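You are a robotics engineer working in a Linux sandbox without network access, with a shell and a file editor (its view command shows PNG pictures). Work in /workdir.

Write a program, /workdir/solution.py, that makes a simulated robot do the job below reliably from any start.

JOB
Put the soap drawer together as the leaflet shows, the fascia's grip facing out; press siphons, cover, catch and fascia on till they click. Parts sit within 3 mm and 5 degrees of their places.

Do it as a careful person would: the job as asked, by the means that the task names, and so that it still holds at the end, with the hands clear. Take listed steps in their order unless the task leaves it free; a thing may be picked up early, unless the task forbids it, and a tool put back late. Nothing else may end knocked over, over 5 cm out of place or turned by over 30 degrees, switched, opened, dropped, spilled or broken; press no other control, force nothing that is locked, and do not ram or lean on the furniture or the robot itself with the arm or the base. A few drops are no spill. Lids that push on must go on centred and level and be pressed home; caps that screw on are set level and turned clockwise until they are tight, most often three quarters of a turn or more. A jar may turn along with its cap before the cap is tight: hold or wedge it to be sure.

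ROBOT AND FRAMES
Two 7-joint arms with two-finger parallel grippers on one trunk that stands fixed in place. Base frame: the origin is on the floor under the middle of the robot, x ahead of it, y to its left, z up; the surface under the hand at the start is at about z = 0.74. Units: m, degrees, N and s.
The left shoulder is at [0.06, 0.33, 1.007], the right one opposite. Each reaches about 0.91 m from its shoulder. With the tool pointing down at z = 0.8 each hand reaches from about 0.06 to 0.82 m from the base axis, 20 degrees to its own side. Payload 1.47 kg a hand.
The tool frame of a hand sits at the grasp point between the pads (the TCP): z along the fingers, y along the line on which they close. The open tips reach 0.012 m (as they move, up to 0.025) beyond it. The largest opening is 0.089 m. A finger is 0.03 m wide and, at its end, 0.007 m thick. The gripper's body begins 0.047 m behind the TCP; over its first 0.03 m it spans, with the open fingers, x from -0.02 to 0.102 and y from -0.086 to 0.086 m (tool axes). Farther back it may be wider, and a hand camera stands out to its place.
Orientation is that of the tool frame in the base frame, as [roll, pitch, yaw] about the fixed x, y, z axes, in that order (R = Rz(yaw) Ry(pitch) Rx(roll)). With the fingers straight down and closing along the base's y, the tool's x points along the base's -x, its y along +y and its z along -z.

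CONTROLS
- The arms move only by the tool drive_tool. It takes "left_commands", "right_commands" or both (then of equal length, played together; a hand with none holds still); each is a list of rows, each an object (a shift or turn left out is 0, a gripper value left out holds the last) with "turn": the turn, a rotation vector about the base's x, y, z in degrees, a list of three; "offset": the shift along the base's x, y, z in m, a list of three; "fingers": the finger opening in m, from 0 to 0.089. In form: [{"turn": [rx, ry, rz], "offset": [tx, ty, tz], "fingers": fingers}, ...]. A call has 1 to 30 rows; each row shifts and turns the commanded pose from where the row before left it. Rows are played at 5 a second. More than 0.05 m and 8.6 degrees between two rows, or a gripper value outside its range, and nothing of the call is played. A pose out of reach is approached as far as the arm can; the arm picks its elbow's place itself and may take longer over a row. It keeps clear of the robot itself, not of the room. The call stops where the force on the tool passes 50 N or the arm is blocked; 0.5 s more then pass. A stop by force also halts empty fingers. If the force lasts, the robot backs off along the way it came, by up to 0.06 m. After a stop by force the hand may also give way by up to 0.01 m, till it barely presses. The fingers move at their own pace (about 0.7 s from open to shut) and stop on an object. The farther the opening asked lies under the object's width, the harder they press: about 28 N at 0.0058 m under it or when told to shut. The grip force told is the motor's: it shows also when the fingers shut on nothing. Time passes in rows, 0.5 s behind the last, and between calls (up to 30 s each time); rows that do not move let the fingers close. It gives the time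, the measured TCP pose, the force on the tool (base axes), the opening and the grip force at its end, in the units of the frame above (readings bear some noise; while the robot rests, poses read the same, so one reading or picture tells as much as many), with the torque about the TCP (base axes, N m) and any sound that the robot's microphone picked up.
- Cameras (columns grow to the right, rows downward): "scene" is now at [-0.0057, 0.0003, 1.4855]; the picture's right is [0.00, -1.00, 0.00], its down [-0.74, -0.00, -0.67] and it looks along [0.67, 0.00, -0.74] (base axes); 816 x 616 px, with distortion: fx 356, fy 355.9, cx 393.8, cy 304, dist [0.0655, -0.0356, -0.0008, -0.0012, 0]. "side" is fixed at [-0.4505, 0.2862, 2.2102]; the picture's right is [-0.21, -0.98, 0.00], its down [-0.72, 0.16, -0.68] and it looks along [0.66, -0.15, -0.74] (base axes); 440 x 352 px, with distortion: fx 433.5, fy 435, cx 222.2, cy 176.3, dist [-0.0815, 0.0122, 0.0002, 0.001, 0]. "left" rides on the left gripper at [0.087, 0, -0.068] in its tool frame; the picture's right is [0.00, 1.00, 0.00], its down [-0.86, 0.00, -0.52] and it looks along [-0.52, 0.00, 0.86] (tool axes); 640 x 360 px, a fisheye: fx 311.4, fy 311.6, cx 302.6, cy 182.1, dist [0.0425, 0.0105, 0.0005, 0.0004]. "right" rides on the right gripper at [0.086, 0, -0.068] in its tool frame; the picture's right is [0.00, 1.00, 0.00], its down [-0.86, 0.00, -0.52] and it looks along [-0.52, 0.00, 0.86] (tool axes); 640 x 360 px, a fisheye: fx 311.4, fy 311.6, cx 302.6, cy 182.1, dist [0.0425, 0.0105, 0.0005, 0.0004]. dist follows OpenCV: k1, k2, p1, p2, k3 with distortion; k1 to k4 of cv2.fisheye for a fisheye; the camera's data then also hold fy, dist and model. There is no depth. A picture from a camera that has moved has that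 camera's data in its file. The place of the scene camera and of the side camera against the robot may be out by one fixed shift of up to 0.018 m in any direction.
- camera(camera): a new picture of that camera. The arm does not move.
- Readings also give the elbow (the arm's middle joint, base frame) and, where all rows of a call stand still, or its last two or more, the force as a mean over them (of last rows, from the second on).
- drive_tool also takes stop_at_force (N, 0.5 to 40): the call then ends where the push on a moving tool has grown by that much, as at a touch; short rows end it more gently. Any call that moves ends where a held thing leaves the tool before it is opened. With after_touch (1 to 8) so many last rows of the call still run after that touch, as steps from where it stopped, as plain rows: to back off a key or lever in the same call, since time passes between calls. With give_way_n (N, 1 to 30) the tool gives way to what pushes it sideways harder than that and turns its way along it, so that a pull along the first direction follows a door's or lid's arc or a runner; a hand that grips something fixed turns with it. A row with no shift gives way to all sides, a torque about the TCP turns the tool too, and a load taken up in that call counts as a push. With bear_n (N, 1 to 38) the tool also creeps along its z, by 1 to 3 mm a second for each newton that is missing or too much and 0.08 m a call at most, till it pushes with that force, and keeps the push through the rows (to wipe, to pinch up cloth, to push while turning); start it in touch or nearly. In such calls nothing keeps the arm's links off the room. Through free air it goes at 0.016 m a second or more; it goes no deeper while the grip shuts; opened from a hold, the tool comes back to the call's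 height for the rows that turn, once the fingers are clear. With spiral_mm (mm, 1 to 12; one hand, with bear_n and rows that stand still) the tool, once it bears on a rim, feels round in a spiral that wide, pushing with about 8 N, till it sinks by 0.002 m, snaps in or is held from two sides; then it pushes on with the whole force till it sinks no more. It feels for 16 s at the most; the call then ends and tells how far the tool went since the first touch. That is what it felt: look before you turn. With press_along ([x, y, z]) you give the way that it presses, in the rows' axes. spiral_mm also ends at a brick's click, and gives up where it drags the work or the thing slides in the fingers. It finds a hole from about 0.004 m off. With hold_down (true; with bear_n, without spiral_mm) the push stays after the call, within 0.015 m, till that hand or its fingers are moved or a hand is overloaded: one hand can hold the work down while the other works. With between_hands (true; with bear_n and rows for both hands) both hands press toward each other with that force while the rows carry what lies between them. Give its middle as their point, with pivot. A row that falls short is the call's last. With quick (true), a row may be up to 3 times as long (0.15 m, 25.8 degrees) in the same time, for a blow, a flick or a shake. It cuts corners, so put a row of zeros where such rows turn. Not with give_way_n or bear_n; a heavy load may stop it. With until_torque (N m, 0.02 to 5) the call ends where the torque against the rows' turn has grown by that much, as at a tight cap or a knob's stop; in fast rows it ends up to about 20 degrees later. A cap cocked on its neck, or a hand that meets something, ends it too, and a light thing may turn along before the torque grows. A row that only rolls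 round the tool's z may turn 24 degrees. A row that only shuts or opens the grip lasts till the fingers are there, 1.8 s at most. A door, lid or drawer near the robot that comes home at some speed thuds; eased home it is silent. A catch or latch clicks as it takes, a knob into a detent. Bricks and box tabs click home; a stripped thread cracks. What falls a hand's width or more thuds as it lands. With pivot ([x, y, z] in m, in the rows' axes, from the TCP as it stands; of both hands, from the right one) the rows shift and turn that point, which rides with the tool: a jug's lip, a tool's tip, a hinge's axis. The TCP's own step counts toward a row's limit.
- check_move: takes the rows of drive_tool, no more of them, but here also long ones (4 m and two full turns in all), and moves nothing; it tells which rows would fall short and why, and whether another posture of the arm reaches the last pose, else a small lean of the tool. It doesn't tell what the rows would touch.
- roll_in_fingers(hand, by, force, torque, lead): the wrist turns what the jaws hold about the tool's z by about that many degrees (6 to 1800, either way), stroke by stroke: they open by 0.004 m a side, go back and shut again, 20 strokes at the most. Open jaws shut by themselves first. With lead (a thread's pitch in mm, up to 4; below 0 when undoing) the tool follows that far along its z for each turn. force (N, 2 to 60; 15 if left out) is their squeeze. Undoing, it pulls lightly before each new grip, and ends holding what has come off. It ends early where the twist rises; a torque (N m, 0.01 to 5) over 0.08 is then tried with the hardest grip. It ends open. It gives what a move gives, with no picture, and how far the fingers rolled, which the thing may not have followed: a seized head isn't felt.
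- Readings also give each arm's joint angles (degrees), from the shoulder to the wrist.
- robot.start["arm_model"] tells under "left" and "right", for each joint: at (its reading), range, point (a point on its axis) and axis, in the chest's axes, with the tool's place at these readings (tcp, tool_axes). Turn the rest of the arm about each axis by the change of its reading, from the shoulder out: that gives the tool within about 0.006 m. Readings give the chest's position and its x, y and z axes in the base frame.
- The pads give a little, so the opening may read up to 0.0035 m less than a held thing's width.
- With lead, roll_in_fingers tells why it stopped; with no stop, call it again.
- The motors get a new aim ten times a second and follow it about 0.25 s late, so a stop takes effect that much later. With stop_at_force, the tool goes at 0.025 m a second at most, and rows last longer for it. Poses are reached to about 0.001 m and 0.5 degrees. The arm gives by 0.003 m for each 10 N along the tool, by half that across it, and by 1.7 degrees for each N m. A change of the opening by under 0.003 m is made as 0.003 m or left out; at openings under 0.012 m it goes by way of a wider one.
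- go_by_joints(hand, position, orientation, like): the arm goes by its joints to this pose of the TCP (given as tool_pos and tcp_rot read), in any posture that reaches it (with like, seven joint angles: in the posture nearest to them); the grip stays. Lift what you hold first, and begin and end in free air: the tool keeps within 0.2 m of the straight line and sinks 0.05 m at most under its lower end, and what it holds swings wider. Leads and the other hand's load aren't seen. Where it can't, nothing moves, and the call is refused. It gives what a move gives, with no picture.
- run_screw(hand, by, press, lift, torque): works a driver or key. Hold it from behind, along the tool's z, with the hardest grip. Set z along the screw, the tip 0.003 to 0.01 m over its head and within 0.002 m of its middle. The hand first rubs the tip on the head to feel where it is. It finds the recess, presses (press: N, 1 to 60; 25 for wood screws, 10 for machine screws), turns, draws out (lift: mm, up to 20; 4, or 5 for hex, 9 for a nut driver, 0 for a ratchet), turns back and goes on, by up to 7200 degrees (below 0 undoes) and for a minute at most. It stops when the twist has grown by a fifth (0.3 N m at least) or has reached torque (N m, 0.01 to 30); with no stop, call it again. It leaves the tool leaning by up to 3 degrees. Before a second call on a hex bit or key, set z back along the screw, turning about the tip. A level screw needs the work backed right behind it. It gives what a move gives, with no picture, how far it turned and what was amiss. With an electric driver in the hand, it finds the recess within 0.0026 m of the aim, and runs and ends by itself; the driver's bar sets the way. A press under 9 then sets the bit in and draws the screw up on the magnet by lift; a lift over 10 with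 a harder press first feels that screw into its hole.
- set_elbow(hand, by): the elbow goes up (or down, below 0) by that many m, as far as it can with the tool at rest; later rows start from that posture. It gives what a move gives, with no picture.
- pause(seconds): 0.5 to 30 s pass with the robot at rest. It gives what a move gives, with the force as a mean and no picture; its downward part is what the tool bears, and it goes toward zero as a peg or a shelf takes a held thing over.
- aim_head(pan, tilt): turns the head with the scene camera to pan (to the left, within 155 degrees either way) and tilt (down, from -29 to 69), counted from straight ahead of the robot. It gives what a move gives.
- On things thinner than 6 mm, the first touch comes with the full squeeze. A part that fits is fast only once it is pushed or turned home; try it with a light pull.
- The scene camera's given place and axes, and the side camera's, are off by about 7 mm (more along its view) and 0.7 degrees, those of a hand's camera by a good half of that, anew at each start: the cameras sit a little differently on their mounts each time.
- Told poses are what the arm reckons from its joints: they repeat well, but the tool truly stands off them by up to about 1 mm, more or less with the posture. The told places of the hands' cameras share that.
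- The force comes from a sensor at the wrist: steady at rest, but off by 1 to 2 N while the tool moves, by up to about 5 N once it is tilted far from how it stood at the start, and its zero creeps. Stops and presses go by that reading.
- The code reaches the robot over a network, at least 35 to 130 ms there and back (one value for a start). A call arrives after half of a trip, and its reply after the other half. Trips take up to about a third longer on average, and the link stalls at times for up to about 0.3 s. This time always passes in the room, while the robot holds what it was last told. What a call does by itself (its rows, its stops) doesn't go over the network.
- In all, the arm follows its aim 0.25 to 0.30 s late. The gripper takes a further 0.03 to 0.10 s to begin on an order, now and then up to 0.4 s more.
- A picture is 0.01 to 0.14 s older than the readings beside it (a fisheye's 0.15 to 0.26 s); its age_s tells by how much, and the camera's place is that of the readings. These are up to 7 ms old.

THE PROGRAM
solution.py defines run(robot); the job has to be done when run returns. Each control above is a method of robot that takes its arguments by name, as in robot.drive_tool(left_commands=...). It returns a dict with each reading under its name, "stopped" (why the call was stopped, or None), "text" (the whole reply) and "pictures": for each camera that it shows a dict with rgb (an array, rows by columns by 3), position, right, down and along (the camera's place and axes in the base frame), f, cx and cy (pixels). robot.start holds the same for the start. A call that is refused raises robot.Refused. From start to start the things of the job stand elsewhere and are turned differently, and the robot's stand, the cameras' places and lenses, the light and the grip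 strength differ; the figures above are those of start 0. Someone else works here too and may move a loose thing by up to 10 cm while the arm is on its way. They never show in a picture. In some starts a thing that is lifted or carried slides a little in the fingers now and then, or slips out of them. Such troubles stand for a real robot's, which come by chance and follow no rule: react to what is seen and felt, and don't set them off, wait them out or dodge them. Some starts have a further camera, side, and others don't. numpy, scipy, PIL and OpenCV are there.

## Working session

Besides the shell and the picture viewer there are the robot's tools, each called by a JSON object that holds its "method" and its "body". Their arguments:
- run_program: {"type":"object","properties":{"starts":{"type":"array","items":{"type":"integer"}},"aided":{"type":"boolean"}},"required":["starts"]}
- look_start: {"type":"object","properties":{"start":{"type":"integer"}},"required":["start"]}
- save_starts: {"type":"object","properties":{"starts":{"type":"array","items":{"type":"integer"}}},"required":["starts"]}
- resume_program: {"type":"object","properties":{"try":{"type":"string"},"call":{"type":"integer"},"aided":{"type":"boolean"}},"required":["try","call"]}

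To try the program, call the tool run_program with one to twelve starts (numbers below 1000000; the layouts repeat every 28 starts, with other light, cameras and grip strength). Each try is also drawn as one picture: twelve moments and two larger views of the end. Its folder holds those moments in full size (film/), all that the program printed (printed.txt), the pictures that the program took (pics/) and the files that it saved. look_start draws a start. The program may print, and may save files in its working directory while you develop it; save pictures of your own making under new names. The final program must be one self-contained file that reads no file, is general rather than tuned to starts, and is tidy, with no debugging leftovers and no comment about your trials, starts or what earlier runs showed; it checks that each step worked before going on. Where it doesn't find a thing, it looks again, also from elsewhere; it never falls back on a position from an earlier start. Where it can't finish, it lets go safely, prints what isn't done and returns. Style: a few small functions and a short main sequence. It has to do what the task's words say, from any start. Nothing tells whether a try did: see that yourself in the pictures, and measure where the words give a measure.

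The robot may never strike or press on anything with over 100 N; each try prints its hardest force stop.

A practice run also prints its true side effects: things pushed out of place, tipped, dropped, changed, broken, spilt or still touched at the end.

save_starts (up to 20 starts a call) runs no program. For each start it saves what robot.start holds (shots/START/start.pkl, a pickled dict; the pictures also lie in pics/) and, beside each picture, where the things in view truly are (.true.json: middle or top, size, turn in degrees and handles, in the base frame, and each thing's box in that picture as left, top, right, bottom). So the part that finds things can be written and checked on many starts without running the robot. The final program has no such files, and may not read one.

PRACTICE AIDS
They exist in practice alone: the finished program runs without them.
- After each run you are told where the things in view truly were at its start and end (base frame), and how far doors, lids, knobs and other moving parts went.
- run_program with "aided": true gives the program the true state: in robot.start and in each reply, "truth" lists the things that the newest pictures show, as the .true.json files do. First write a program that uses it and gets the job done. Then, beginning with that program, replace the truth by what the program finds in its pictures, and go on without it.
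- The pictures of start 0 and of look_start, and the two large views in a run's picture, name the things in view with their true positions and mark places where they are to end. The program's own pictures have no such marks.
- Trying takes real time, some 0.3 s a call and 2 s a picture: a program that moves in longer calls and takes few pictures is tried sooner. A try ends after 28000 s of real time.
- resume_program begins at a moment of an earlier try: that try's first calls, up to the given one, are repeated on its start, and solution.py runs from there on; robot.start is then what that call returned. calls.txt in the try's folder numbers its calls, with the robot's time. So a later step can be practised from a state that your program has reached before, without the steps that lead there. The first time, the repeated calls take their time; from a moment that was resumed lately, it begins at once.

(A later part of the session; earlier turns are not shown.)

```bash
cd /workdir; ls; wc -l src/*.py; cat dev/build.sh; ls runs | tail -15; cat /tmp/k.sh; ps aux | grep python | head
```

```text
__pycache__
dev
pics
runs
shots
solution.py
src
src_011
src_012
src_016
start0
  130 src/a_geometry.py
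  111 src/b_things.py
  359 src/c_vision.py
  186 src/d_arm.py
  179 src/e_travel.py
  236 src/f_find.py
  281 src/g_plan.py
  338 src/h_job.py
 1820 total
#!/bin/bash
# build.sh [files...] : development build;  build.sh final : the clean program
cd /workdir
if [ "$1" = final ]; then cat src/[a-z]_*.py > solution.py; else cat src/[a-z]_*.py "$@" dev/dbg.py > solution.py; fi
python3 -m py_compile solution.py && wc -l solution.py
015_start107
015_start96
015_start97
015_start98
015_start99
016_start108
016_start109
016_start110
016_start111
016_start112
016_start113
016_start114
016_start115
016_start116
016_start117
#!/bin/bash
# k.sh run start from-pattern lines
cut -c1-170 /workdir/runs/$1_start$2/log.txt | grep -v "see shell\|see block\|see leaflet\|mount\|refit line_up s0.[789]\|stopped: None\|as much as\|swing\|touch [0-9][0-9]N\|was dropped" | sed -E 's/^\[ *([0-9]+)\|c[0-9]+\|(p[0-9-]+)\] +/\1 \2 /; s/ +/ /g' | awk -v pat="$3" '$0~pat{p=1} p' | head -${4:-40}
agent     6956  0.0  0.0   4320  2588 ?        S    12:25   0:00 grep python
```

```bash
cd /workdir; cat src/h_job.py
```

```text
# ---------------------------------------------------------------- handling

UNDER_HAND = (4, 4, 0.7, 0.3, 0.3, 2)
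NUDGES = [(0, 0), (1.5, 0), (-1.5, 0), (0, 1.5), (0, -1.5), *product((1.7, -1.7), repeat=2), (3, 0), (-3, 0), (0, 3), (0, -3)]
SAGS = (0, 4, 8, 12, 16)
PATIENCE = 1500     # seconds for one part


def touch(arm, goal, force, pace=1.0):
    """Goes slowly toward the goal till something pushes back; tells whether it did."""
    return bool(arm.play(rows_between(arm.pose, goal, pace), stop_at_force=force))


def back_off(arm, distance=HOVER):
    arm.play(rows_between(arm.pose, backed(arm.pose, distance), 14))


def close_on(bench, arm, grasp, origin):
    arm.grip(0)
    if arm.opening < 2 or abs(arm.opening - grasp.width) > (12 if origin is None else 4.5):
        bench.shunned.append(arm.pose)
        raise Failed(f"the fingers missed the {grasp.name}")
    arm.held, bench.carrier = replace(grasp, origin=origin), (arm, grasp)


def seen_hold(arm, shot):
    """The held part's pose in the tool frame as a picture shows it; it may have sagged since the grip."""
    held, kind = arm.held, KINDS[arm.held.name]
    if arm.opening < held.width - 5:
        arm.held = None
        raise Failed(f"the {held.name} slipped out of the fingers")
    level = shot.tool @ turn(y=np.degrees(np.arctan2(-shot.tool[2, 0], -shot.tool[2, 2])))
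    spread = (0.6, 1, 2.5, 0.7, 0.5, 1) if kind.size < 50 else (1.2, 1, 2.5, 0.7, 2, 1)
    fits = [refine(kind, [shot], lifted(shot.tool @ held.hold, -sag), [], spread, level) for sag in SAGS]
    pose, support = fits[np.argmax([support - 0.008 * sag for sag, (_, support) in zip(SAGS, fits)])]
    if support < 0.25:
        raise Failed(f"the {held.name} does not sit in the fingers as it should")
    return inv(shot.tool) @ pose


def pick(bench, arm, grasp):
    """Looks once more from just above, grips the thing and lifts it; beside a flat plate it feels for the ground."""
    name, kind, planned = grasp.name, KINDS[grasp.name], bench.poses[grasp.name]
    hover = backed(grasp.tool)
    bench.misses += 1
    park(bench, bench.other(arm))
    opening = OPEN if room(hover, hand_balls(OPEN), bench.boxes()) > 12 else grasp.opening
    travel(bench, arm, hover, opening, then=[grasp.tool])
    seen = recognise(bench, name, [arm.snap()], around(kind.centre(planned), 120 + kind.size / 2))
    if not seen or not kind.alike(planned, seen[0].pose, 8, 12):
        raise Failed(f"the {name} is not where it was")
    pose = min(seen[0].pose @ kind.turns, key=lambda one: apart(one, planned)[1])
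    tool = pose @ inv(planned) @ grasp.tool
    arm.move(backed(tool, 30), opening=grasp.opening)
    arm.move(tool, pace=4, stop_at_force=8)
    if name in PLATES and room(tool, hand_balls(grasp.width), []) < 7:
        touch(arm, lifted(tool, -7), 3)
        arm.move(backed(arm.pose, tip_depth(grasp.width) - tip_depth(grasp.opening)), pace=2)
        grasp = replace(grasp, hold=inv(arm.pose) @ tool @ grasp.hold)
    close_on(bench, arm, grasp, pose if name in bench.sure else None)
    del bench.poses[name]
    arm.move(lifted(arm.pose, 25), pace=8)
    bench.misses = 0


def let_go(arm, loosely=False):
    """Opens the fingers a little and draws them back; loosely, they open wide if the thing wedges between them."""
    arm.grip(arm.opening + RELEASE)
    arm.held = None
    for distance in (25, HOVER - 25):
        if loosely and arm.squeeze > 4:
            arm.grip(OPEN)
        back_off(arm, distance)


def put_down(bench, arm, target):
    name, tool = arm.held.name, target @ inv(arm.held.hold)
    travel(bench, arm, lifted(tool, 35), floor=15 if name == "shell" else 85, then=[tool])
    touch(arm, lifted(tool, 7), 6, 4) or touch(arm, lifted(tool, -3), 3)
    if arm.pose[2, 3] > tool[2, 3] + (25 if name in ("shell", "fascia") else 12):
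        raise Failed(f"something is in the way of the {name}")
    let_go(arm, loosely=True)
    bench.poses[name] = target
    if not any(abs(rest[2] - target[2])[:3].max() < 0.1 for rest in KINDS[name].rests):
        bench.sure.discard(name)


def carry_out(bench, move):
    pick(bench, move.arm, move.grasp)
    put_down(bench, move.arm, move.target)


def hand_over(bench, up, down):
    """One hand lifts the part and holds it out; the other takes it and stands it on the table."""
    giver, taker = up.arm, down.arm
    pick(bench, giver, up.grasp)
    travel(bench, giver, up.target @ inv(giver.held.hold))
    hold = seen_hold(giver, giver.snap())
    pose = giver.pose @ hold
    travel(bench, taker, backed(pose @ inv(down.grasp.hold)), OPEN, then=[pose @ inv(down.grasp.hold)])
    pose, support = refine(KINDS[up.grasp.name], [taker.snap()], pose, arm_boxes(giver), (3, 2, 2, 1, 2, 1), pose)
    if support < 0.3:
        raise Failed(f"the {up.grasp.name} is not where it should be held out")
    taker.move(pose @ inv(down.grasp.hold), opening=down.grasp.opening, pace=5, stop_at_force=8)
    close_on(bench, taker, down.grasp, down.target)
    let_go(giver)
    back_off(giver, 30)
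    park(bench, giver)
    put_down(bench, taker, down.target)


def drag(bench, name, arm, tool, pulls):
    """Presses lightly on the top of a part that can't be gripped where it is, and draws it away."""
    park(bench, bench.other(arm))
    travel(bench, arm, lifted(tool, 30), 0, then=[tool, *(pull @ tool for pull in pulls)])
    if not touch(arm, lifted(tool, -25), 4, 2):
        raise Failed(f"the {name} was not felt")
    way = [arm.pose, arm.pose, *(pull @ arm.pose for pull in pulls)]
    arm.play([row for a, b in zip(way, way[1:]) for row in rows_between(a, b, 9)], bear_n=5, press_along=[0, 0, -1])
    back_off(arm)
    bench.poses[name] = pulls[-1] @ bench.poses[name]


def tip_out(bench, arm, grasp, way):
    """Tips what has fallen into the shell out on the table, and the loose plates with it; stands the shell back."""
    place = bench.poses["shell"]
    pick(bench, arm, grasp)
    bench.seated = {name: seat for name, seat in bench.seated.items() if name not in PLATES}
    bench.doubtful = {name for name in bench.seated if name in (*bench.doubtful, *bench.unclicked)}
    travel(bench, arm, lifted(way[0], 30), floor=45, then=way)
    arm.move(*way, pace=8)
    arm.play([{"offset": [0, 0, step]} for step in (0.03, -0.015) * 4])
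    arm.move(*lifted(way[::-1], 60))
    put_down(bench, arm, place)


def line_up(bench, arm, seat, hold):
    """Holds the part just over its seat, by pictures of the rim and the part; returns the part's hold."""
    for _ in range(4):
        goal = bench.poses["shell"] @ seat @ inv(hold)
        travel(bench, arm, lifted(goal, RIM + 10 - seat[2, 3]), then=[goal])
        shot = arm.snap()
        hold = seen_hold(arm, shot)
        boxes = bounds(shot.tool @ hold, KINDS[arm.held.name].solids, 2) + bench.boxes(*bench.poses, margin=2)
        shell, support = refine(KINDS["shell"], [shot], bench.poses["shell"], boxes, UNDER_HAND)
        if support < 0.6:
            raise Failed("the shell is not where it was")
        bench.poses["shell"] = shell
        if apart(shell @ seat @ inv(hold), goal)[0] < 7:
            return hold
    raise Failed(f"the {arm.held.name} does not settle over its seat")


def lower_in(bench, arm, seat):
    """Lowers the part into its seat, feeling round a little if it catches on the way."""
    hold, height = arm.held.hold, RIM + 8 - seat[2, 3]
    for along, across in NUDGES:
        hold = line_up(bench, arm, seat, hold)
        goal = bench.poses["shell"] @ seat @ inv(hold)
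        sideways = goal[:3, 1] * (1, 1, 0)
        goal = shift(*along * np.cross(sideways, (0, 0, 1)) + across * sideways) @ goal
        arm.move(lifted(goal, height))
        touch(arm, lifted(goal, 5), 7, 4) or touch(arm, lifted(goal, -5), 5)
        if arm.pose[2, 3] < goal[2, 3] + KINDS[arm.held.name].mouth / 2 or "snap" in arm.heard:
            return
        arm.move(lifted(goal, height), pace=10)
    raise Failed(f"the {arm.held.name} does not go into its seat")


def press(arm, forces):
    """Presses down, harder each time, till a click has been heard; tells whether it has."""
    for force in forces:
        if "snap" not in arm.heard:
            touch(arm, lifted(arm.pose, -2 - force / 3), force)
    return "snap" in arm.heard


def press_on_top(bench, name):
    """Presses a part home with the tips of the shut fingers; tells whether that gave a click."""
    top = apply(bench.poses["shell"] @ bench.seated[name], [(0, 0, KINDS[name].solids[-1][:, 2].max())])
    cost, tool, arm = min(((*plan_touch(bench, arm, name, top, (0, 20, 35)), arm) for arm in bench.arms),
                          key=lambda option: option[0])
    if not np.isfinite(cost):
        return False
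    park(bench, bench.other(arm))
    travel(bench, arm, lifted(tool, 30), 0, then=[tool])
    arm.heard = ""
    touch(arm, lifted(tool, -6), 4, 2)
    if not press(arm, (25, 40)):
        arm.play(rows_between(arm.pose, lifted(arm.pose, -16), 0.8))
    arm.play(rows_between(arm.pose, lifted(tool, 40), 10))
    return "snap" in arm.heard


def insert(bench, move):
    """Takes a part to its seat and presses it home; what gives no click is looked at."""
    arm, name, kind = move.arm, move.grasp.name, KINDS[move.grasp.name]
    seat = inv(bench.poses["shell"]) @ move.target
    pick(bench, arm, move.grasp)
    arm.heard = ""
    try:
        lower_in(bench, arm, seat)
        press(arm, (14, 24, 34) * kind.clicks)
    except Failed:
        if arm.held or norm((arm.pose @ move.grasp.hold)[:2, 3] - move.target[:2, 3]) > 20:
            raise
    let_go(arm)
    bench.seated[name] = seat
    if "snap" not in arm.heard:
        bench.doubtful.add(name)


def secure(bench, name):
    """Makes sure of a part that was left at its seat without a click."""
    if not sits(bench, name):
        bench.poses[name] = bench.poses["shell"] @ bench.seated.pop(name)
        bench.doubtful.remove(name)
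        raise Failed(f"the {name} did not end in its seat")
    if KINDS[name].clicks and not press_on_top(bench, name):
        bench.unclicked.append(name)
    bench.doubtful.remove(name)


# ---------------------------------------------------------------- the job

def gripping_step(bench, name):
    """The best step that takes a part to its seat or to a better place for that, if it can be gripped."""
    if name in bench.sure:
        direct = plan_insert(bench, name, bench.poses[name])
        if name == "fascia" and abs(bench.poses[name][2, 2]) < 0.9:
            if pair := plan_handover(bench, name):
                return partial(hand_over, bench, *pair)
        elif not direct or direct.cost > 5:
            move = plan_transfer(bench, name, ON_FRONT if name in PLATES else UPRIGHT)
            if move and (not direct or move.cost < direct.cost):
                return partial(carry_out, bench, move)
        if direct:
            return partial(insert, bench, direct)
    move = plan_transfer(bench, name, KINDS[name].rests[0]) or plan_fetch(bench, name)
    return move and partial(carry_out, bench, move)


def freeing_step(bench, name):
    """A step that frees a part which can't be gripped, or which the shell may hide."""
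    bench.misses = 0
    if name not in bench.poses or bench.in_shell(name, bench.poses[name]):
        if plan := plan_tipping(bench):
            bench.poses.pop(name, None)
            return partial(tip_out, bench, *plan)
        if move := plan_fetch(bench, "shell"):
            return partial(carry_out, bench, move)
    if name in bench.poses and (plan := plan_drag(bench, name)):
        return partial(drag, bench, name, *plan)
    raise Failed(f"there is no way to take the {name}")


def advance(bench, name):
    """Takes a part one step nearer to its seat."""
    if name in bench.seated:
        return secure(bench, name)
    step = locate(bench, name) and bench.misses < 3 and gripping_step(bench, name) or freeing_step(bench, name)
    step()


def bring_near(bench, name):
    if move := plan_shell(bench):
        carry_out(bench, move)
        locate(bench, name)


def set_down(bench, arm):
    """Puts a held thing back where it was taken, or else lowers it where the hand is."""
    with suppress(Failed):
        if arm.held.origin is not None:
            put_down(bench, arm, arm.held.origin)
    with suppress(Failed):
        if arm.held:
            touch(arm, lifted(arm.pose, -room(arm.pose, load_balls(arm, OPEN), []) - 2), 4, 4)
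            let_go(arm)


def recover(bench):
    """Frees both hands after a failure, and notes where to look for a thing that was dropped."""
    for arm in sorted(bench.arms, key=lambda arm: bool(arm.held)):
        if arm.held:
            set_down(bench, arm)
        elif room(arm.pose, hand_balls(arm.opening), bench.boxes() + arm_boxes(bench.other(arm))) < 45:
            let_go(arm)
    if bench.carrier and bench.carrier[1].name not in (*bench.poses, *bench.seated):
        arm, grasp = bench.carrier
        kind, pose = KINDS[grasp.name], arm.pose @ grasp.hold
        bench.poses[grasp.name] = kind.resting(kind.rests[0], *kind.centre(pose)[:2], heading_of(pose[:3, 0]))


def attempt(bench, step, name):
    """Takes a step, looking afresh at the shell if the one before failed; tells whether it went well."""
    try:
        if bench.upset:
            locate(bench, "shell")
        step(bench, name)
        bench.upset = False
    except Failed as problem:
        print(f"Trying again, as {problem}.")
        bench.upset = True
        recover(bench)
        bench.sure -= {name} - {"shell"}
    return not bench.upset


def unfinished(bench):
    return [name for name in ORDER if name not in bench.seated or name in bench.doubtful]


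def assemble(bench):
    """Works on the first part that is not yet home, till all are or one has taken too long."""
    spent, readings = Counter(), bench.arms[0].readings
    while unfinished(bench):
        name, begun = unfinished(bench)[0], readings["clock"]
        if spent[name] > PATIENCE:
            raise Failed(f"the {name} could not be put in place")
        attempt(bench, advance, name)
        spent[name] += 10 + readings["clock"] - begun


def run(robot):
    bench = Bench(robot)
    try:
        get_bearings(bench)
        any(attempt(bench, bring_near, "shell") for _ in range(3))
        assemble(bench)
        for arm in bench.arms:
            park(bench, arm)
    except Failed as problem:
        print(f"Stopping, as {problem}.")
    missing = unfinished(bench) + bench.unclicked
    print("Not home: " + ", ".join(missing) if missing else "The soap drawer is together.")
```

```bash
cd /workdir; cat src/a_geometry.py src/b_things.py src/d_arm.py
```

```text
"""Assemble the soap drawer with two arms and their hand cameras.

Lengths are in mm and angles in degrees. Poses are 4 x 4 matrices in the base
frame, lowered so that the table top is z = 0. A part's own frame has its origin
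under its middle and the axes of the shell it is seated in: x across, y to the back.
"""
from collections import Counter
from contextlib import suppress
from dataclasses import dataclass, field, replace
from functools import partial
from itertools import islice, product

import cv2
import numpy as np
from numpy.linalg import inv, norm
from scipy import ndimage
from scipy.spatial import ConvexHull
from scipy.spatial.transform import Rotation


class Failed(Exception):
    """A step did not work out; the caller may try it in another way."""


# ---------------------------------------------------------------- geometry

def twist(v):
    """The pose made of a shift v[:3] and a rotation vector v[3:]; rows of v give several."""
    v = np.asarray(v, float)
    pose = np.tile(np.eye(4), (*v.shape[:-1], 1, 1))
    pose[..., :3, :3] = Rotation.from_rotvec(v[..., 3:], degrees=True).as_matrix()
    pose[..., :3, 3] = v[..., :3]
    return pose


def shift(x=0.0, y=0.0, z=0.0):
    pose = np.eye(4)
    pose[:3, 3] = x, y, z
    return pose


def turn(x=0.0, y=0.0, z=0.0):
    return twist([0, 0, 0, x, y, z])


def apply(pose, points):
    return np.asarray(points, float) @ np.swapaxes(pose[..., :3, :3], -1, -2) + pose[..., None, :3, 3]


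def unit(v):
    return v / (norm(v, axis=-1, keepdims=True) + 1e-12)


def heading_of(v):
    return np.degrees(np.arctan2(v[1], v[0]))


def difference(a, b):
    """The shift and the rotation vector, in base axes, that lead from pose a to pose b."""
    spin = Rotation.from_matrix(b[..., :3, :3] @ np.swapaxes(a[..., :3, :3], -1, -2))
    return b[..., :3, 3] - a[..., :3, 3], spin.as_rotvec(degrees=True)


def apart(a, b):
    """How far apart two poses are, as (distance, angle)."""
    return tuple(norm(part, axis=-1) for part in difference(a, b))


def box(x, y, z):
    """The corners of a box; each argument is a pair of limits, or a size about zero."""
    spans = [s if np.ndim(s) else (-s / 2, s / 2) for s in (x, y, z)]
    return np.array(list(product(*spans)), float)


def rod(diameter, z):
    angles = np.linspace(0, 2 * np.pi, 24, endpoint=False)
    return np.array([(diameter / 2 * np.cos(a), diameter / 2 * np.sin(a), h) for a in angles for h in z])


def skin(solids, spacing):
    """Points spread through the boxes around these solids."""
    return np.array([point for s in solids for point in product(
        *(np.linspace(low, high, 2 + int((high - low) / spacing)) for low, high in zip(s.min(0), s.max(0))))])


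def surface(solids, count):
    """Points strewn evenly over the faces of convex solids, and the outward normals there."""
    hulls = [ConvexHull(solid) for solid in solids]
    triangles = np.vstack([hull.points[hull.simplices] for hull in hulls])
    areas = np.cumsum(norm(np.cross(*np.diff(triangles, axis=1).swapaxes(0, 1)), axis=1))
    chosen = np.searchsorted(areas, (np.arange(count) + 0.5) / count * areas[-1])
    points = np.einsum("nk,nkc->nc", np.random.default_rng(0).dirichlet((1, 1, 1), count), triangles[chosen])
    return points, np.vstack([hull.equations for hull in hulls])[chosen, :3]


def lattice(low, high, cell):
    return np.stack(np.meshgrid(*(np.arange(a, b, cell) for a, b in zip(low, high)), indexing="ij"), -1)


def bounds(pose, solids, margin=0.0):
    """Solids as the boxes that the tests below take: (inverse pose, low corner, high corner)."""
    return [(inv(pose), s.min(0) - margin, s.max(0) + margin) for s in solids]


def gap(points, boxes):
    """The distance from each point to the nearest box; below zero inside one."""
    nearest = np.full(points.shape[:-1], 1e3)
    for to_box, low, high in boxes:
        local = points @ to_box[:3, :3].T + to_box[:3, 3]
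        out = np.maximum(low - local, local - high)
        nearest = np.minimum(nearest, norm(np.maximum(out, 0), axis=-1) + np.minimum(out.max(-1), 0))
    return nearest


def hidden(eye, points, boxes):
    """Whether a box lies on the line from the eye to each point."""
    hit = np.zeros(len(points), bool)
    for to_box, low, high in boxes:
        start = apply(to_box, np.atleast_2d(eye))
        ray = apply(to_box, points) - start + 1e-9
        a, b = (low - start) / ray, (high - start) / ray
        hit |= np.maximum(np.minimum(a, b).max(1), 0) < np.minimum(np.maximum(a, b).min(1), 1)
    return hit


def ramp(value, low, high):
    return np.clip((value - low) / (high - low), 0, 1)


DOWN = turn(y=180)


# ---------------------------------------------------------------- the things

UPRIGHT = np.eye(4)
ON_FRONT, ON_SIDE, ON_HEAD = turn(x=90), turn(y=90), turn(x=180)
BELOW, AHEAD = (0, 0, -1), (0, -1, 0)
FLOOR, RIM = 3.5, 51
LEDGE = [(x, -127, 5) for x in (-75, -30, 0, 30, 75)]


@dataclass
class Kind:
    """What a thing looks like, how it can lie, how it is gripped and where it belongs."""
    tone: str                                       # the picture channel in which it stands out
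    solids: list                                    # convex pieces; the last is its best handle
    rests: list = field(default_factory=lambda: [UPRIGHT])
    symmetry: int = 2                               # how many turns about its z leave it the same
    rounding: float = 0.0                           # radius of its edges
    outlined: bool = True                           # whether its silhouette is of use
    faces: list = field(default_factory=list)       # flat shapes: (corners, +1 in tone or -1 not)
    holes: list = field(default_factory=list)       # dark openings, face by face: (normal, half sizes, middles)
    bulk: list = None                               # the boxes to keep clear of, if not the solids
    pinch: int = 0                                  # the axis along which the fingers best close
    depth: float = 15.0                             # how far they reach down its handle
    seat: tuple = None                              # its place in the shell
    mouth: float = 28.0                             # how far over that it stops if it misses the way in
    clicks: bool = True

    def __post_init__(self):
        self.bulk = self.bulk or self.solids
        corners = np.vstack(self.solids)
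        self.middle, self.size = (corners.min(0) + corners.max(0)) / 2, np.ptp(corners, axis=0).max()
        self.points, self.normals = surface(self.solids, 240)
        self.turns = np.array([turn(z=360 * k / self.symmetry) for k in range(self.symmetry)])

    def resting(self, rest, x=0.0, y=0.0, yaw=0.0):
        """Its pose when it lies in this way on the table, its middle over (x, y)."""
        middle, lowest = apply(rest, [self.middle])[0], apply(rest, np.vstack(self.solids))[:, 2].min()
        return shift(x, y) @ turn(z=yaw) @ shift(-middle[0], -middle[1], -lowest) @ rest

    def centre(self, pose):
        return apply(pose, [self.middle])[..., 0, :]

    def alike(self, a, b, distance=15, angle=30):
        """Whether two poses of it are much the same."""
        return norm(self.centre(a) - self.centre(b)) < distance and apart(a @ self.turns, b)[1].min() < angle

    def distinct(self, poses, distance, angle):
        """Those of the poses that are unlike all kept before them."""
        kept = []
        for pose in poses:
            if not any(self.alike(pose, other, distance, angle) for other in kept):
                kept.append(pose)
                yield pose


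def siphon(tone, diameter, bore, y):
    body = np.vstack([rod(diameter, (0, 34.5)), rod(diameter - 3, (36.5,))])
    return Kind(tone, [body], [ON_FRONT, UPRIGHT, ON_HEAD], symmetry=24, seat=(6, y, 9),
                holes=[(BELOW, (bore / 2, bore / 2, 0), [(0, 0, 0)])])


def plate(tone, width, x, y):
    marks = [(box(24, (side, side), (z - 0.8, z + 0.8)), -1) for side in (-2, 2) for z in (18, 27, 36)]
    return Kind(tone, [box(width, 4, (2.5, 46)), box(28, 6, (46, 67.3))], [ON_FRONT, ON_SIDE], faces=marks,
                seat=(x, y, 4), clicks=False)


def leaflet():
    steps = [box(424, (38 * k, 152), (0, 66 * k + 66)) for k in range(4)]
    return Kind("grey", [apply(turn(x=-30), box(424, (0, 3), (0, 305)))], symmetry=1, bulk=steps)


def shell():
    walls = [((x - 1.5, x + 1.5), 214) for x in (-83.5, -20.5, 32.5, 83.5)]
    walls += [(x, (y - 1.5, y + 1.5)) for x, y in ((170, -108.5), (170, 108.5), ((-19, 31), 1.5))]
    fittings = [box(170, 220, (0, 2)), box(170, (-134, -110), (0, 33)), box((-8, 20), (82, 110), (0, RIM))]
    fittings += [box((x - 2, x + 2), (y - 6, y + 6), (0, 48)) for x, y in ((-80, 30), (-24, 30), (36, -10), (80, -10))]
    fittings += [box((0, 12), (y - 6, y + 6), (0, 38)) for y in (-52, 42)]
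    return Kind("rim", [box(170, 220, (0, RIM)), box(*walls[-1], (0, RIM))], symmetry=1, outlined=False, pinch=1,
                faces=[(box(*wall, (RIM, RIM)), 1) for wall in walls],
                bulk=[*fittings, *(box(*wall, (0, RIM)) for wall in walls)])


def cover():
    stripes = [(box(34, (y - 1.5, y + 1.5), (10, 10)), -1) for y in (-44, -37, -30, 30, 37, 44)]
    skirt = [(wall * (side, side, 1), 1) for side in (-1, 1)
             for wall in (box((21.5, 23.5), 104, (0, 0)), box(47, (50, 52), (0, 0)))]
    return Kind("pale", [box(55, 111, (0, 10)), box(12, 40, (10, 26))], [UPRIGHT, ON_HEAD, turn(y=143)], outlined=False,
                faces=[(box(55, 111, (10, 10)), 1), *stripes, *skirt], depth=12, seat=(6, -53.5, 44), mouth=7)


KINDS = {
    "leaflet": leaflet(),
    "shell": shell(),
    "block": Kind("wood", [box(80, 90, (0, 18))], rounding=1.5),
    "gate": plate("teal", 59, -52, 30),
    "divider": plate("dull", 47, 58, -10),
    "cover": cover(),
    "fascia": Kind("white", [box(190, 22, (0, 72))], [turn(x=87), UPRIGHT, turn(x=-90), ON_HEAD], symmetry=1,
                   holes=[(BELOW, (10.5, 3.5, 0), [(-55, 0, 0), (55, 0, 0)]), (AHEAD, (52, 0, 19), [(0, -11, 44)])],
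                   rounding=3, pinch=1, depth=17, seat=(0, -123, 5)),
    "green siphon": siphon("green", 24, 15, 42),
    "blue siphon": siphon("blue", 20, 11, -52),
    "catch": Kind("orange", [box(24, 18, (0, 25))], [ON_FRONT, UPRIGHT, ON_HEAD, ON_SIDE], rounding=1, depth=9,
                  holes=[(BELOW, (7.5, 4.5, 0), [(0, 0, 0)])], seat=(6, 95, 38.5), mouth=12),
}
ORDER = ["green siphon", "blue siphon", "divider", "gate", "cover", "catch", "fascia"]
PLATES = ("gate", "divider")
SLOTS = [shift(0, y, 4) for y in (-22, 22)]


# ---------------------------------------------------------------- arms

TABLE = 740.0
OPEN = 88.0
CAMERA = (87, 0, -68)


def tip_depth(opening):
    """How far the finger tips reach beyond the TCP; they swing on 55 mm links."""
    return np.sqrt(55 ** 2 - (opening / 2 - 9) ** 2) - 30


def finger_solids(opening):
    tip, inner = tip_depth(opening), opening / 2
    return [solid * (1, side, 1) for side in (-1, 1)
            for solid in (box(33, (inner - 1, inner + 15), (tip - 45, tip + 1.5)),
                          box(33, (inner - 3, inner + 27), (-90, tip - 39)))]


def hand_balls(opening):
    """Balls (x, y, z, radius) in the tool frame that cover fingers, links, body and camera."""
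    tip, inner = tip_depth(opening), opening / 2
    half = [(x, inner + y, tip - z, 0) for x in (-15, -7.5, 0, 7.5, 15)
            for y, z in ((0, 0), (7, 0), (13, 11), (0, 22), (13, 25), (14, 38))]
    half += [(0, inner + 12, tip - 47, 14), (0, inner + 27, tip - 57, 12), (0, inner + 40, tip - 68, 12),
             (0, 27, -70, 30), (0, 17, -120, 38)]
    middle = [(0, 0, -70, 30), (0, 0, -170, 42), (0, 0, -215, 50), (0, 0, -260, 50),
              (-45, 0, -100, 24), (90, 0, -82, 21), (58, 0, -105, 10)]
    return np.vstack([half, np.multiply(half, (1, -1, 1, 1)), middle])


def rows_between(a, b, pace):
    """Drive rows for the straight way from pose a to pose b, at `pace` mm a row at most."""
    offset, spin = difference(a, b)
    count = max(1, int(np.ceil(max(norm(offset) / pace, norm(spin) / 8.4))))
    return [{"offset": (offset / count / 1000).tolist(), "turn": (spin / count).tolist()}] * count


class Arm:
    """One arm: its kinematics, its latest readings and its plain moves."""

    def __init__(self, robot, side, readings):
        self.robot, self.side, self.readings = robot, side, readings
        model = robot.start["arm_model"][side]
        chest = np.eye(4)
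        chest[:3, :3] = np.transpose(robot.start["chest axes"])
        chest[:3, 3] = np.multiply(robot.start["chest position"], 1000) - (0, 0, TABLE)
        self.zero, self.limits = np.array(model["at"]), np.array(model["range"])
        self.points = apply(chest, np.multiply(model["point"], 1000))
        self.axes = unit(np.array(model["axis"]) @ chest[:3, :3].T)
        self.flange = chest @ shift(*np.multiply(model["tcp"], 1000))
        self.flange[:3, :3] = chest[:3, :3] @ np.transpose(model["tool_axes"])
        self.shoulder = self.points[0]
        self.table = TABLE
        self.mount = np.eye(4)
        self.table_colour = None
        self.held = None
        self.heard = ""

    @property
    def pose(self):
        pose = shift(*np.multiply(self.readings[self.side + "_tool_pos"], 1000) - (0, 0, self.table))
        pose[:3, :3] = Rotation.from_euler("xyz", self.readings[self.side + "_tcp_rot"], degrees=True).as_matrix()
        return pose

    @property
    def joints(self):
        return np.array(self.readings[self.side + "_joint angles"])

    @property
    def opening(self):
        return self.readings[self.side + "_width"] * 1000

    @property
    def squeeze(self):
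        return self.readings[self.side + "_grip_force"]

    def forward(self, joints):
        """The tool poses and the joints' points and axes for rows of joint angles."""
        chain = np.tile(np.eye(4), (len(joints), 1, 1))
        points, axes = [], []
        for point, axis, angles in zip(self.points, self.axes, (joints - self.zero).T):
            points.append(chain[:, :3, :3] @ point + chain[:, :3, 3])
            axes.append(chain[:, :3, :3] @ axis)
            chain[:, :3, :3] = chain[:, :3, :3] @ Rotation.from_rotvec(np.outer(angles, axis), degrees=True).as_matrix()
            chain[:, :3, 3] = points[-1] - chain[:, :3, :3] @ point
        return chain @ self.flange, np.stack(points, 1), np.stack(axes, 1)

    def postures(self, poses):
        """Elbow-up joint angles for the poses, and the strain of each (infinite out of reach)."""
        out = poses[:, :3, 3] - 150 * poses[:, :3, 2] - self.shoulder
        joints = np.tile([0.0, 20, 0, 100, 0, 70, 0], (len(poses), 1))
        joints[:, 0] = np.degrees(np.arctan2(out[:, 1], out[:, 0])) * self.axes[0, 2]
        reached, _, axes = self.forward(joints)
        sine = (np.cross(reached[:, :3, 0], poses[:, :3, 0]) * axes[:, 6]).sum(1)
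        joints[:, 6] = np.degrees(np.arctan2(sine, (reached[:, :3, 0] * poses[:, :3, 0]).sum(1)))
        for step in range(30):
            reached, points, axes = self.forward(joints)
            offset, spin = difference(reached, poses)
            error = np.hstack([offset / 5, spin])
            jacobian = np.dstack([np.radians(np.cross(axes, reached[:, None, :3, 3] - points)) / 5, axes])
            ease = -joints * (0, 0, 0.3, 0, 0.08, 0, 0)
            ease[:, 6] = np.clip(joints[:, 6], -145, 145) - joints[:, 6]
            ease *= step < 24
            error_left = error - np.einsum("nji,nj->ni", jacobian, ease)
            gram = np.swapaxes(jacobian, 1, 2) @ jacobian + 1e-3 * np.eye(6)
            change = ease + (jacobian @ np.linalg.solve(gram, error_left[..., None]))[..., 0]
            joints += change / np.maximum(1, abs(change).max(1, keepdims=True) / 20)
            joints[:, 3] = np.maximum(joints[:, 3], 38)
            joints[:, 6] = (joints[:, 6] + 180) % 360 - 180
        margin = np.minimum(joints - self.limits[:, 0], self.limits[:, 1] - joints).min(1)
        strain = (np.maximum(0, 70 - joints[:, 3]) / 20) ** 2 + (np.maximum(0, 35 - margin) / 20) ** 2
        strain += (np.maximum(0, 25 - joints[:, 5]) / 40) ** 2 + (joints[:, 4] / 120) ** 2
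        wrist, half_span = points[:, 5, :2], abs(self.shoulder[1])
        from_trunk = np.hypot(wrist[:, 0] - self.shoulder[0], np.maximum(0, abs(wrist[:, 1]) - half_span))
        strain += (np.maximum(0, 260 - norm(wrist - self.shoulder[:2], axis=1)) / 50) ** 2
        strain += (np.maximum(0, 220 - from_trunk) / 35) ** 2
        strain += self.crossing(poses[:, :3, 3])
        return joints, np.where((norm(error, axis=1) < 0.2) & (margin > 10), strain, np.inf)

    def crossing(self, points):
        """The strain of reaching far over to the other arm's side."""
        return (np.maximum(0, -np.sign(self.shoulder[1]) * points[..., 1] - 130) / 70) ** 2

    def link_balls(self, joints):
        """Centres of the balls, 55 mm in radius, that cover forearm and wrist."""
        points = self.forward(joints)[1]
        elbow, wrist, last = points[:, 3], points[:, 5], points[:, 6]
        return np.stack([elbow, (elbow + wrist) / 2, (elbow + 4 * wrist) / 5, wrist, (wrist + last) / 2], 1)

    def call(self, control, **arguments):
        try:
            reply = getattr(self.robot, control)(**arguments)
        except self.robot.Refused as refusal:
            raise Failed(f"the {self.side} arm's {control} was refused: {refusal}")
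        self.readings.update(reply)
        self.heard += " ".join(line for line in reply["text"].splitlines() if "heard" in line)
        if "left the tool" in (reply.get("stopped") or "") and self.held:
            name, self.held = self.held.name, None
            raise Failed(f"the {name} slipped out of the fingers")
        return reply

    def can_follow(self, poses):
        """Asks the robot whether the tool gets through these poses in straight lines."""
        steps = [difference(a, b) for a, b in zip([self.pose, *poses], poses)]
        rows = [{"offset": (offset / 1000).tolist(), "turn": spin.tolist()} for offset, spin in steps]
        try:
            return "fall short" not in self.robot.check_move(**{self.side + "_commands": rows})["text"]
        except self.robot.Refused:
            return False

    def play(self, rows, **options):
        """Plays drive rows; returns why they were stopped, if they were."""
        for first in range(0, len(rows), 30):
            reply = self.call("drive_tool", **{self.side + "_commands": rows[first:first + 30]}, **options)
            if reply["stopped"]:
                return reply["stopped"]
        return None

    def move(self, *poses, pace=30, opening=None, **options):
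        """Goes through the poses in straight lines, and makes sure of having arrived."""
        rows = [row for a, b in zip([self.pose, *poses], poses) for row in rows_between(a, b, pace)]
        if opening is not None:
            rows[0] = {**rows[0], "fingers": opening / 1000}
        stopped = self.play(rows + [{"offset": [0, 0, 0]}] * 2 * (pace > 10), **options)
        distance, angle = apart(self.pose, poses[-1])
        if stopped or distance > 5 or angle > 2.5:
            raise Failed(f"the {self.side} hand did not arrive: {stopped or 'it fell short'}")

    def swing(self, pose, joints):
        """Goes to the pose by the joints, in the posture nearest to the given one."""
        self.call("go_by_joints", hand=self.side, like=joints.tolist(),
                  position=((pose[:3, 3] + (0, 0, self.table)) / 1000).tolist(),
                  orientation=Rotation.from_matrix(pose[:3, :3]).as_euler("xyz", degrees=True).tolist())

    def grip(self, opening):
        self.play([{"fingers": float(np.clip(opening, 0, OPEN)) / 1000}])

    def snap(self):
        self.call("pause", seconds=0.5)
        shot = Shot(self, self.call("camera", camera=self.side)["pictures"][self.side])
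        if self.table_colour is None:
            self.table_colour = table_colour(shot)
        return shot
```

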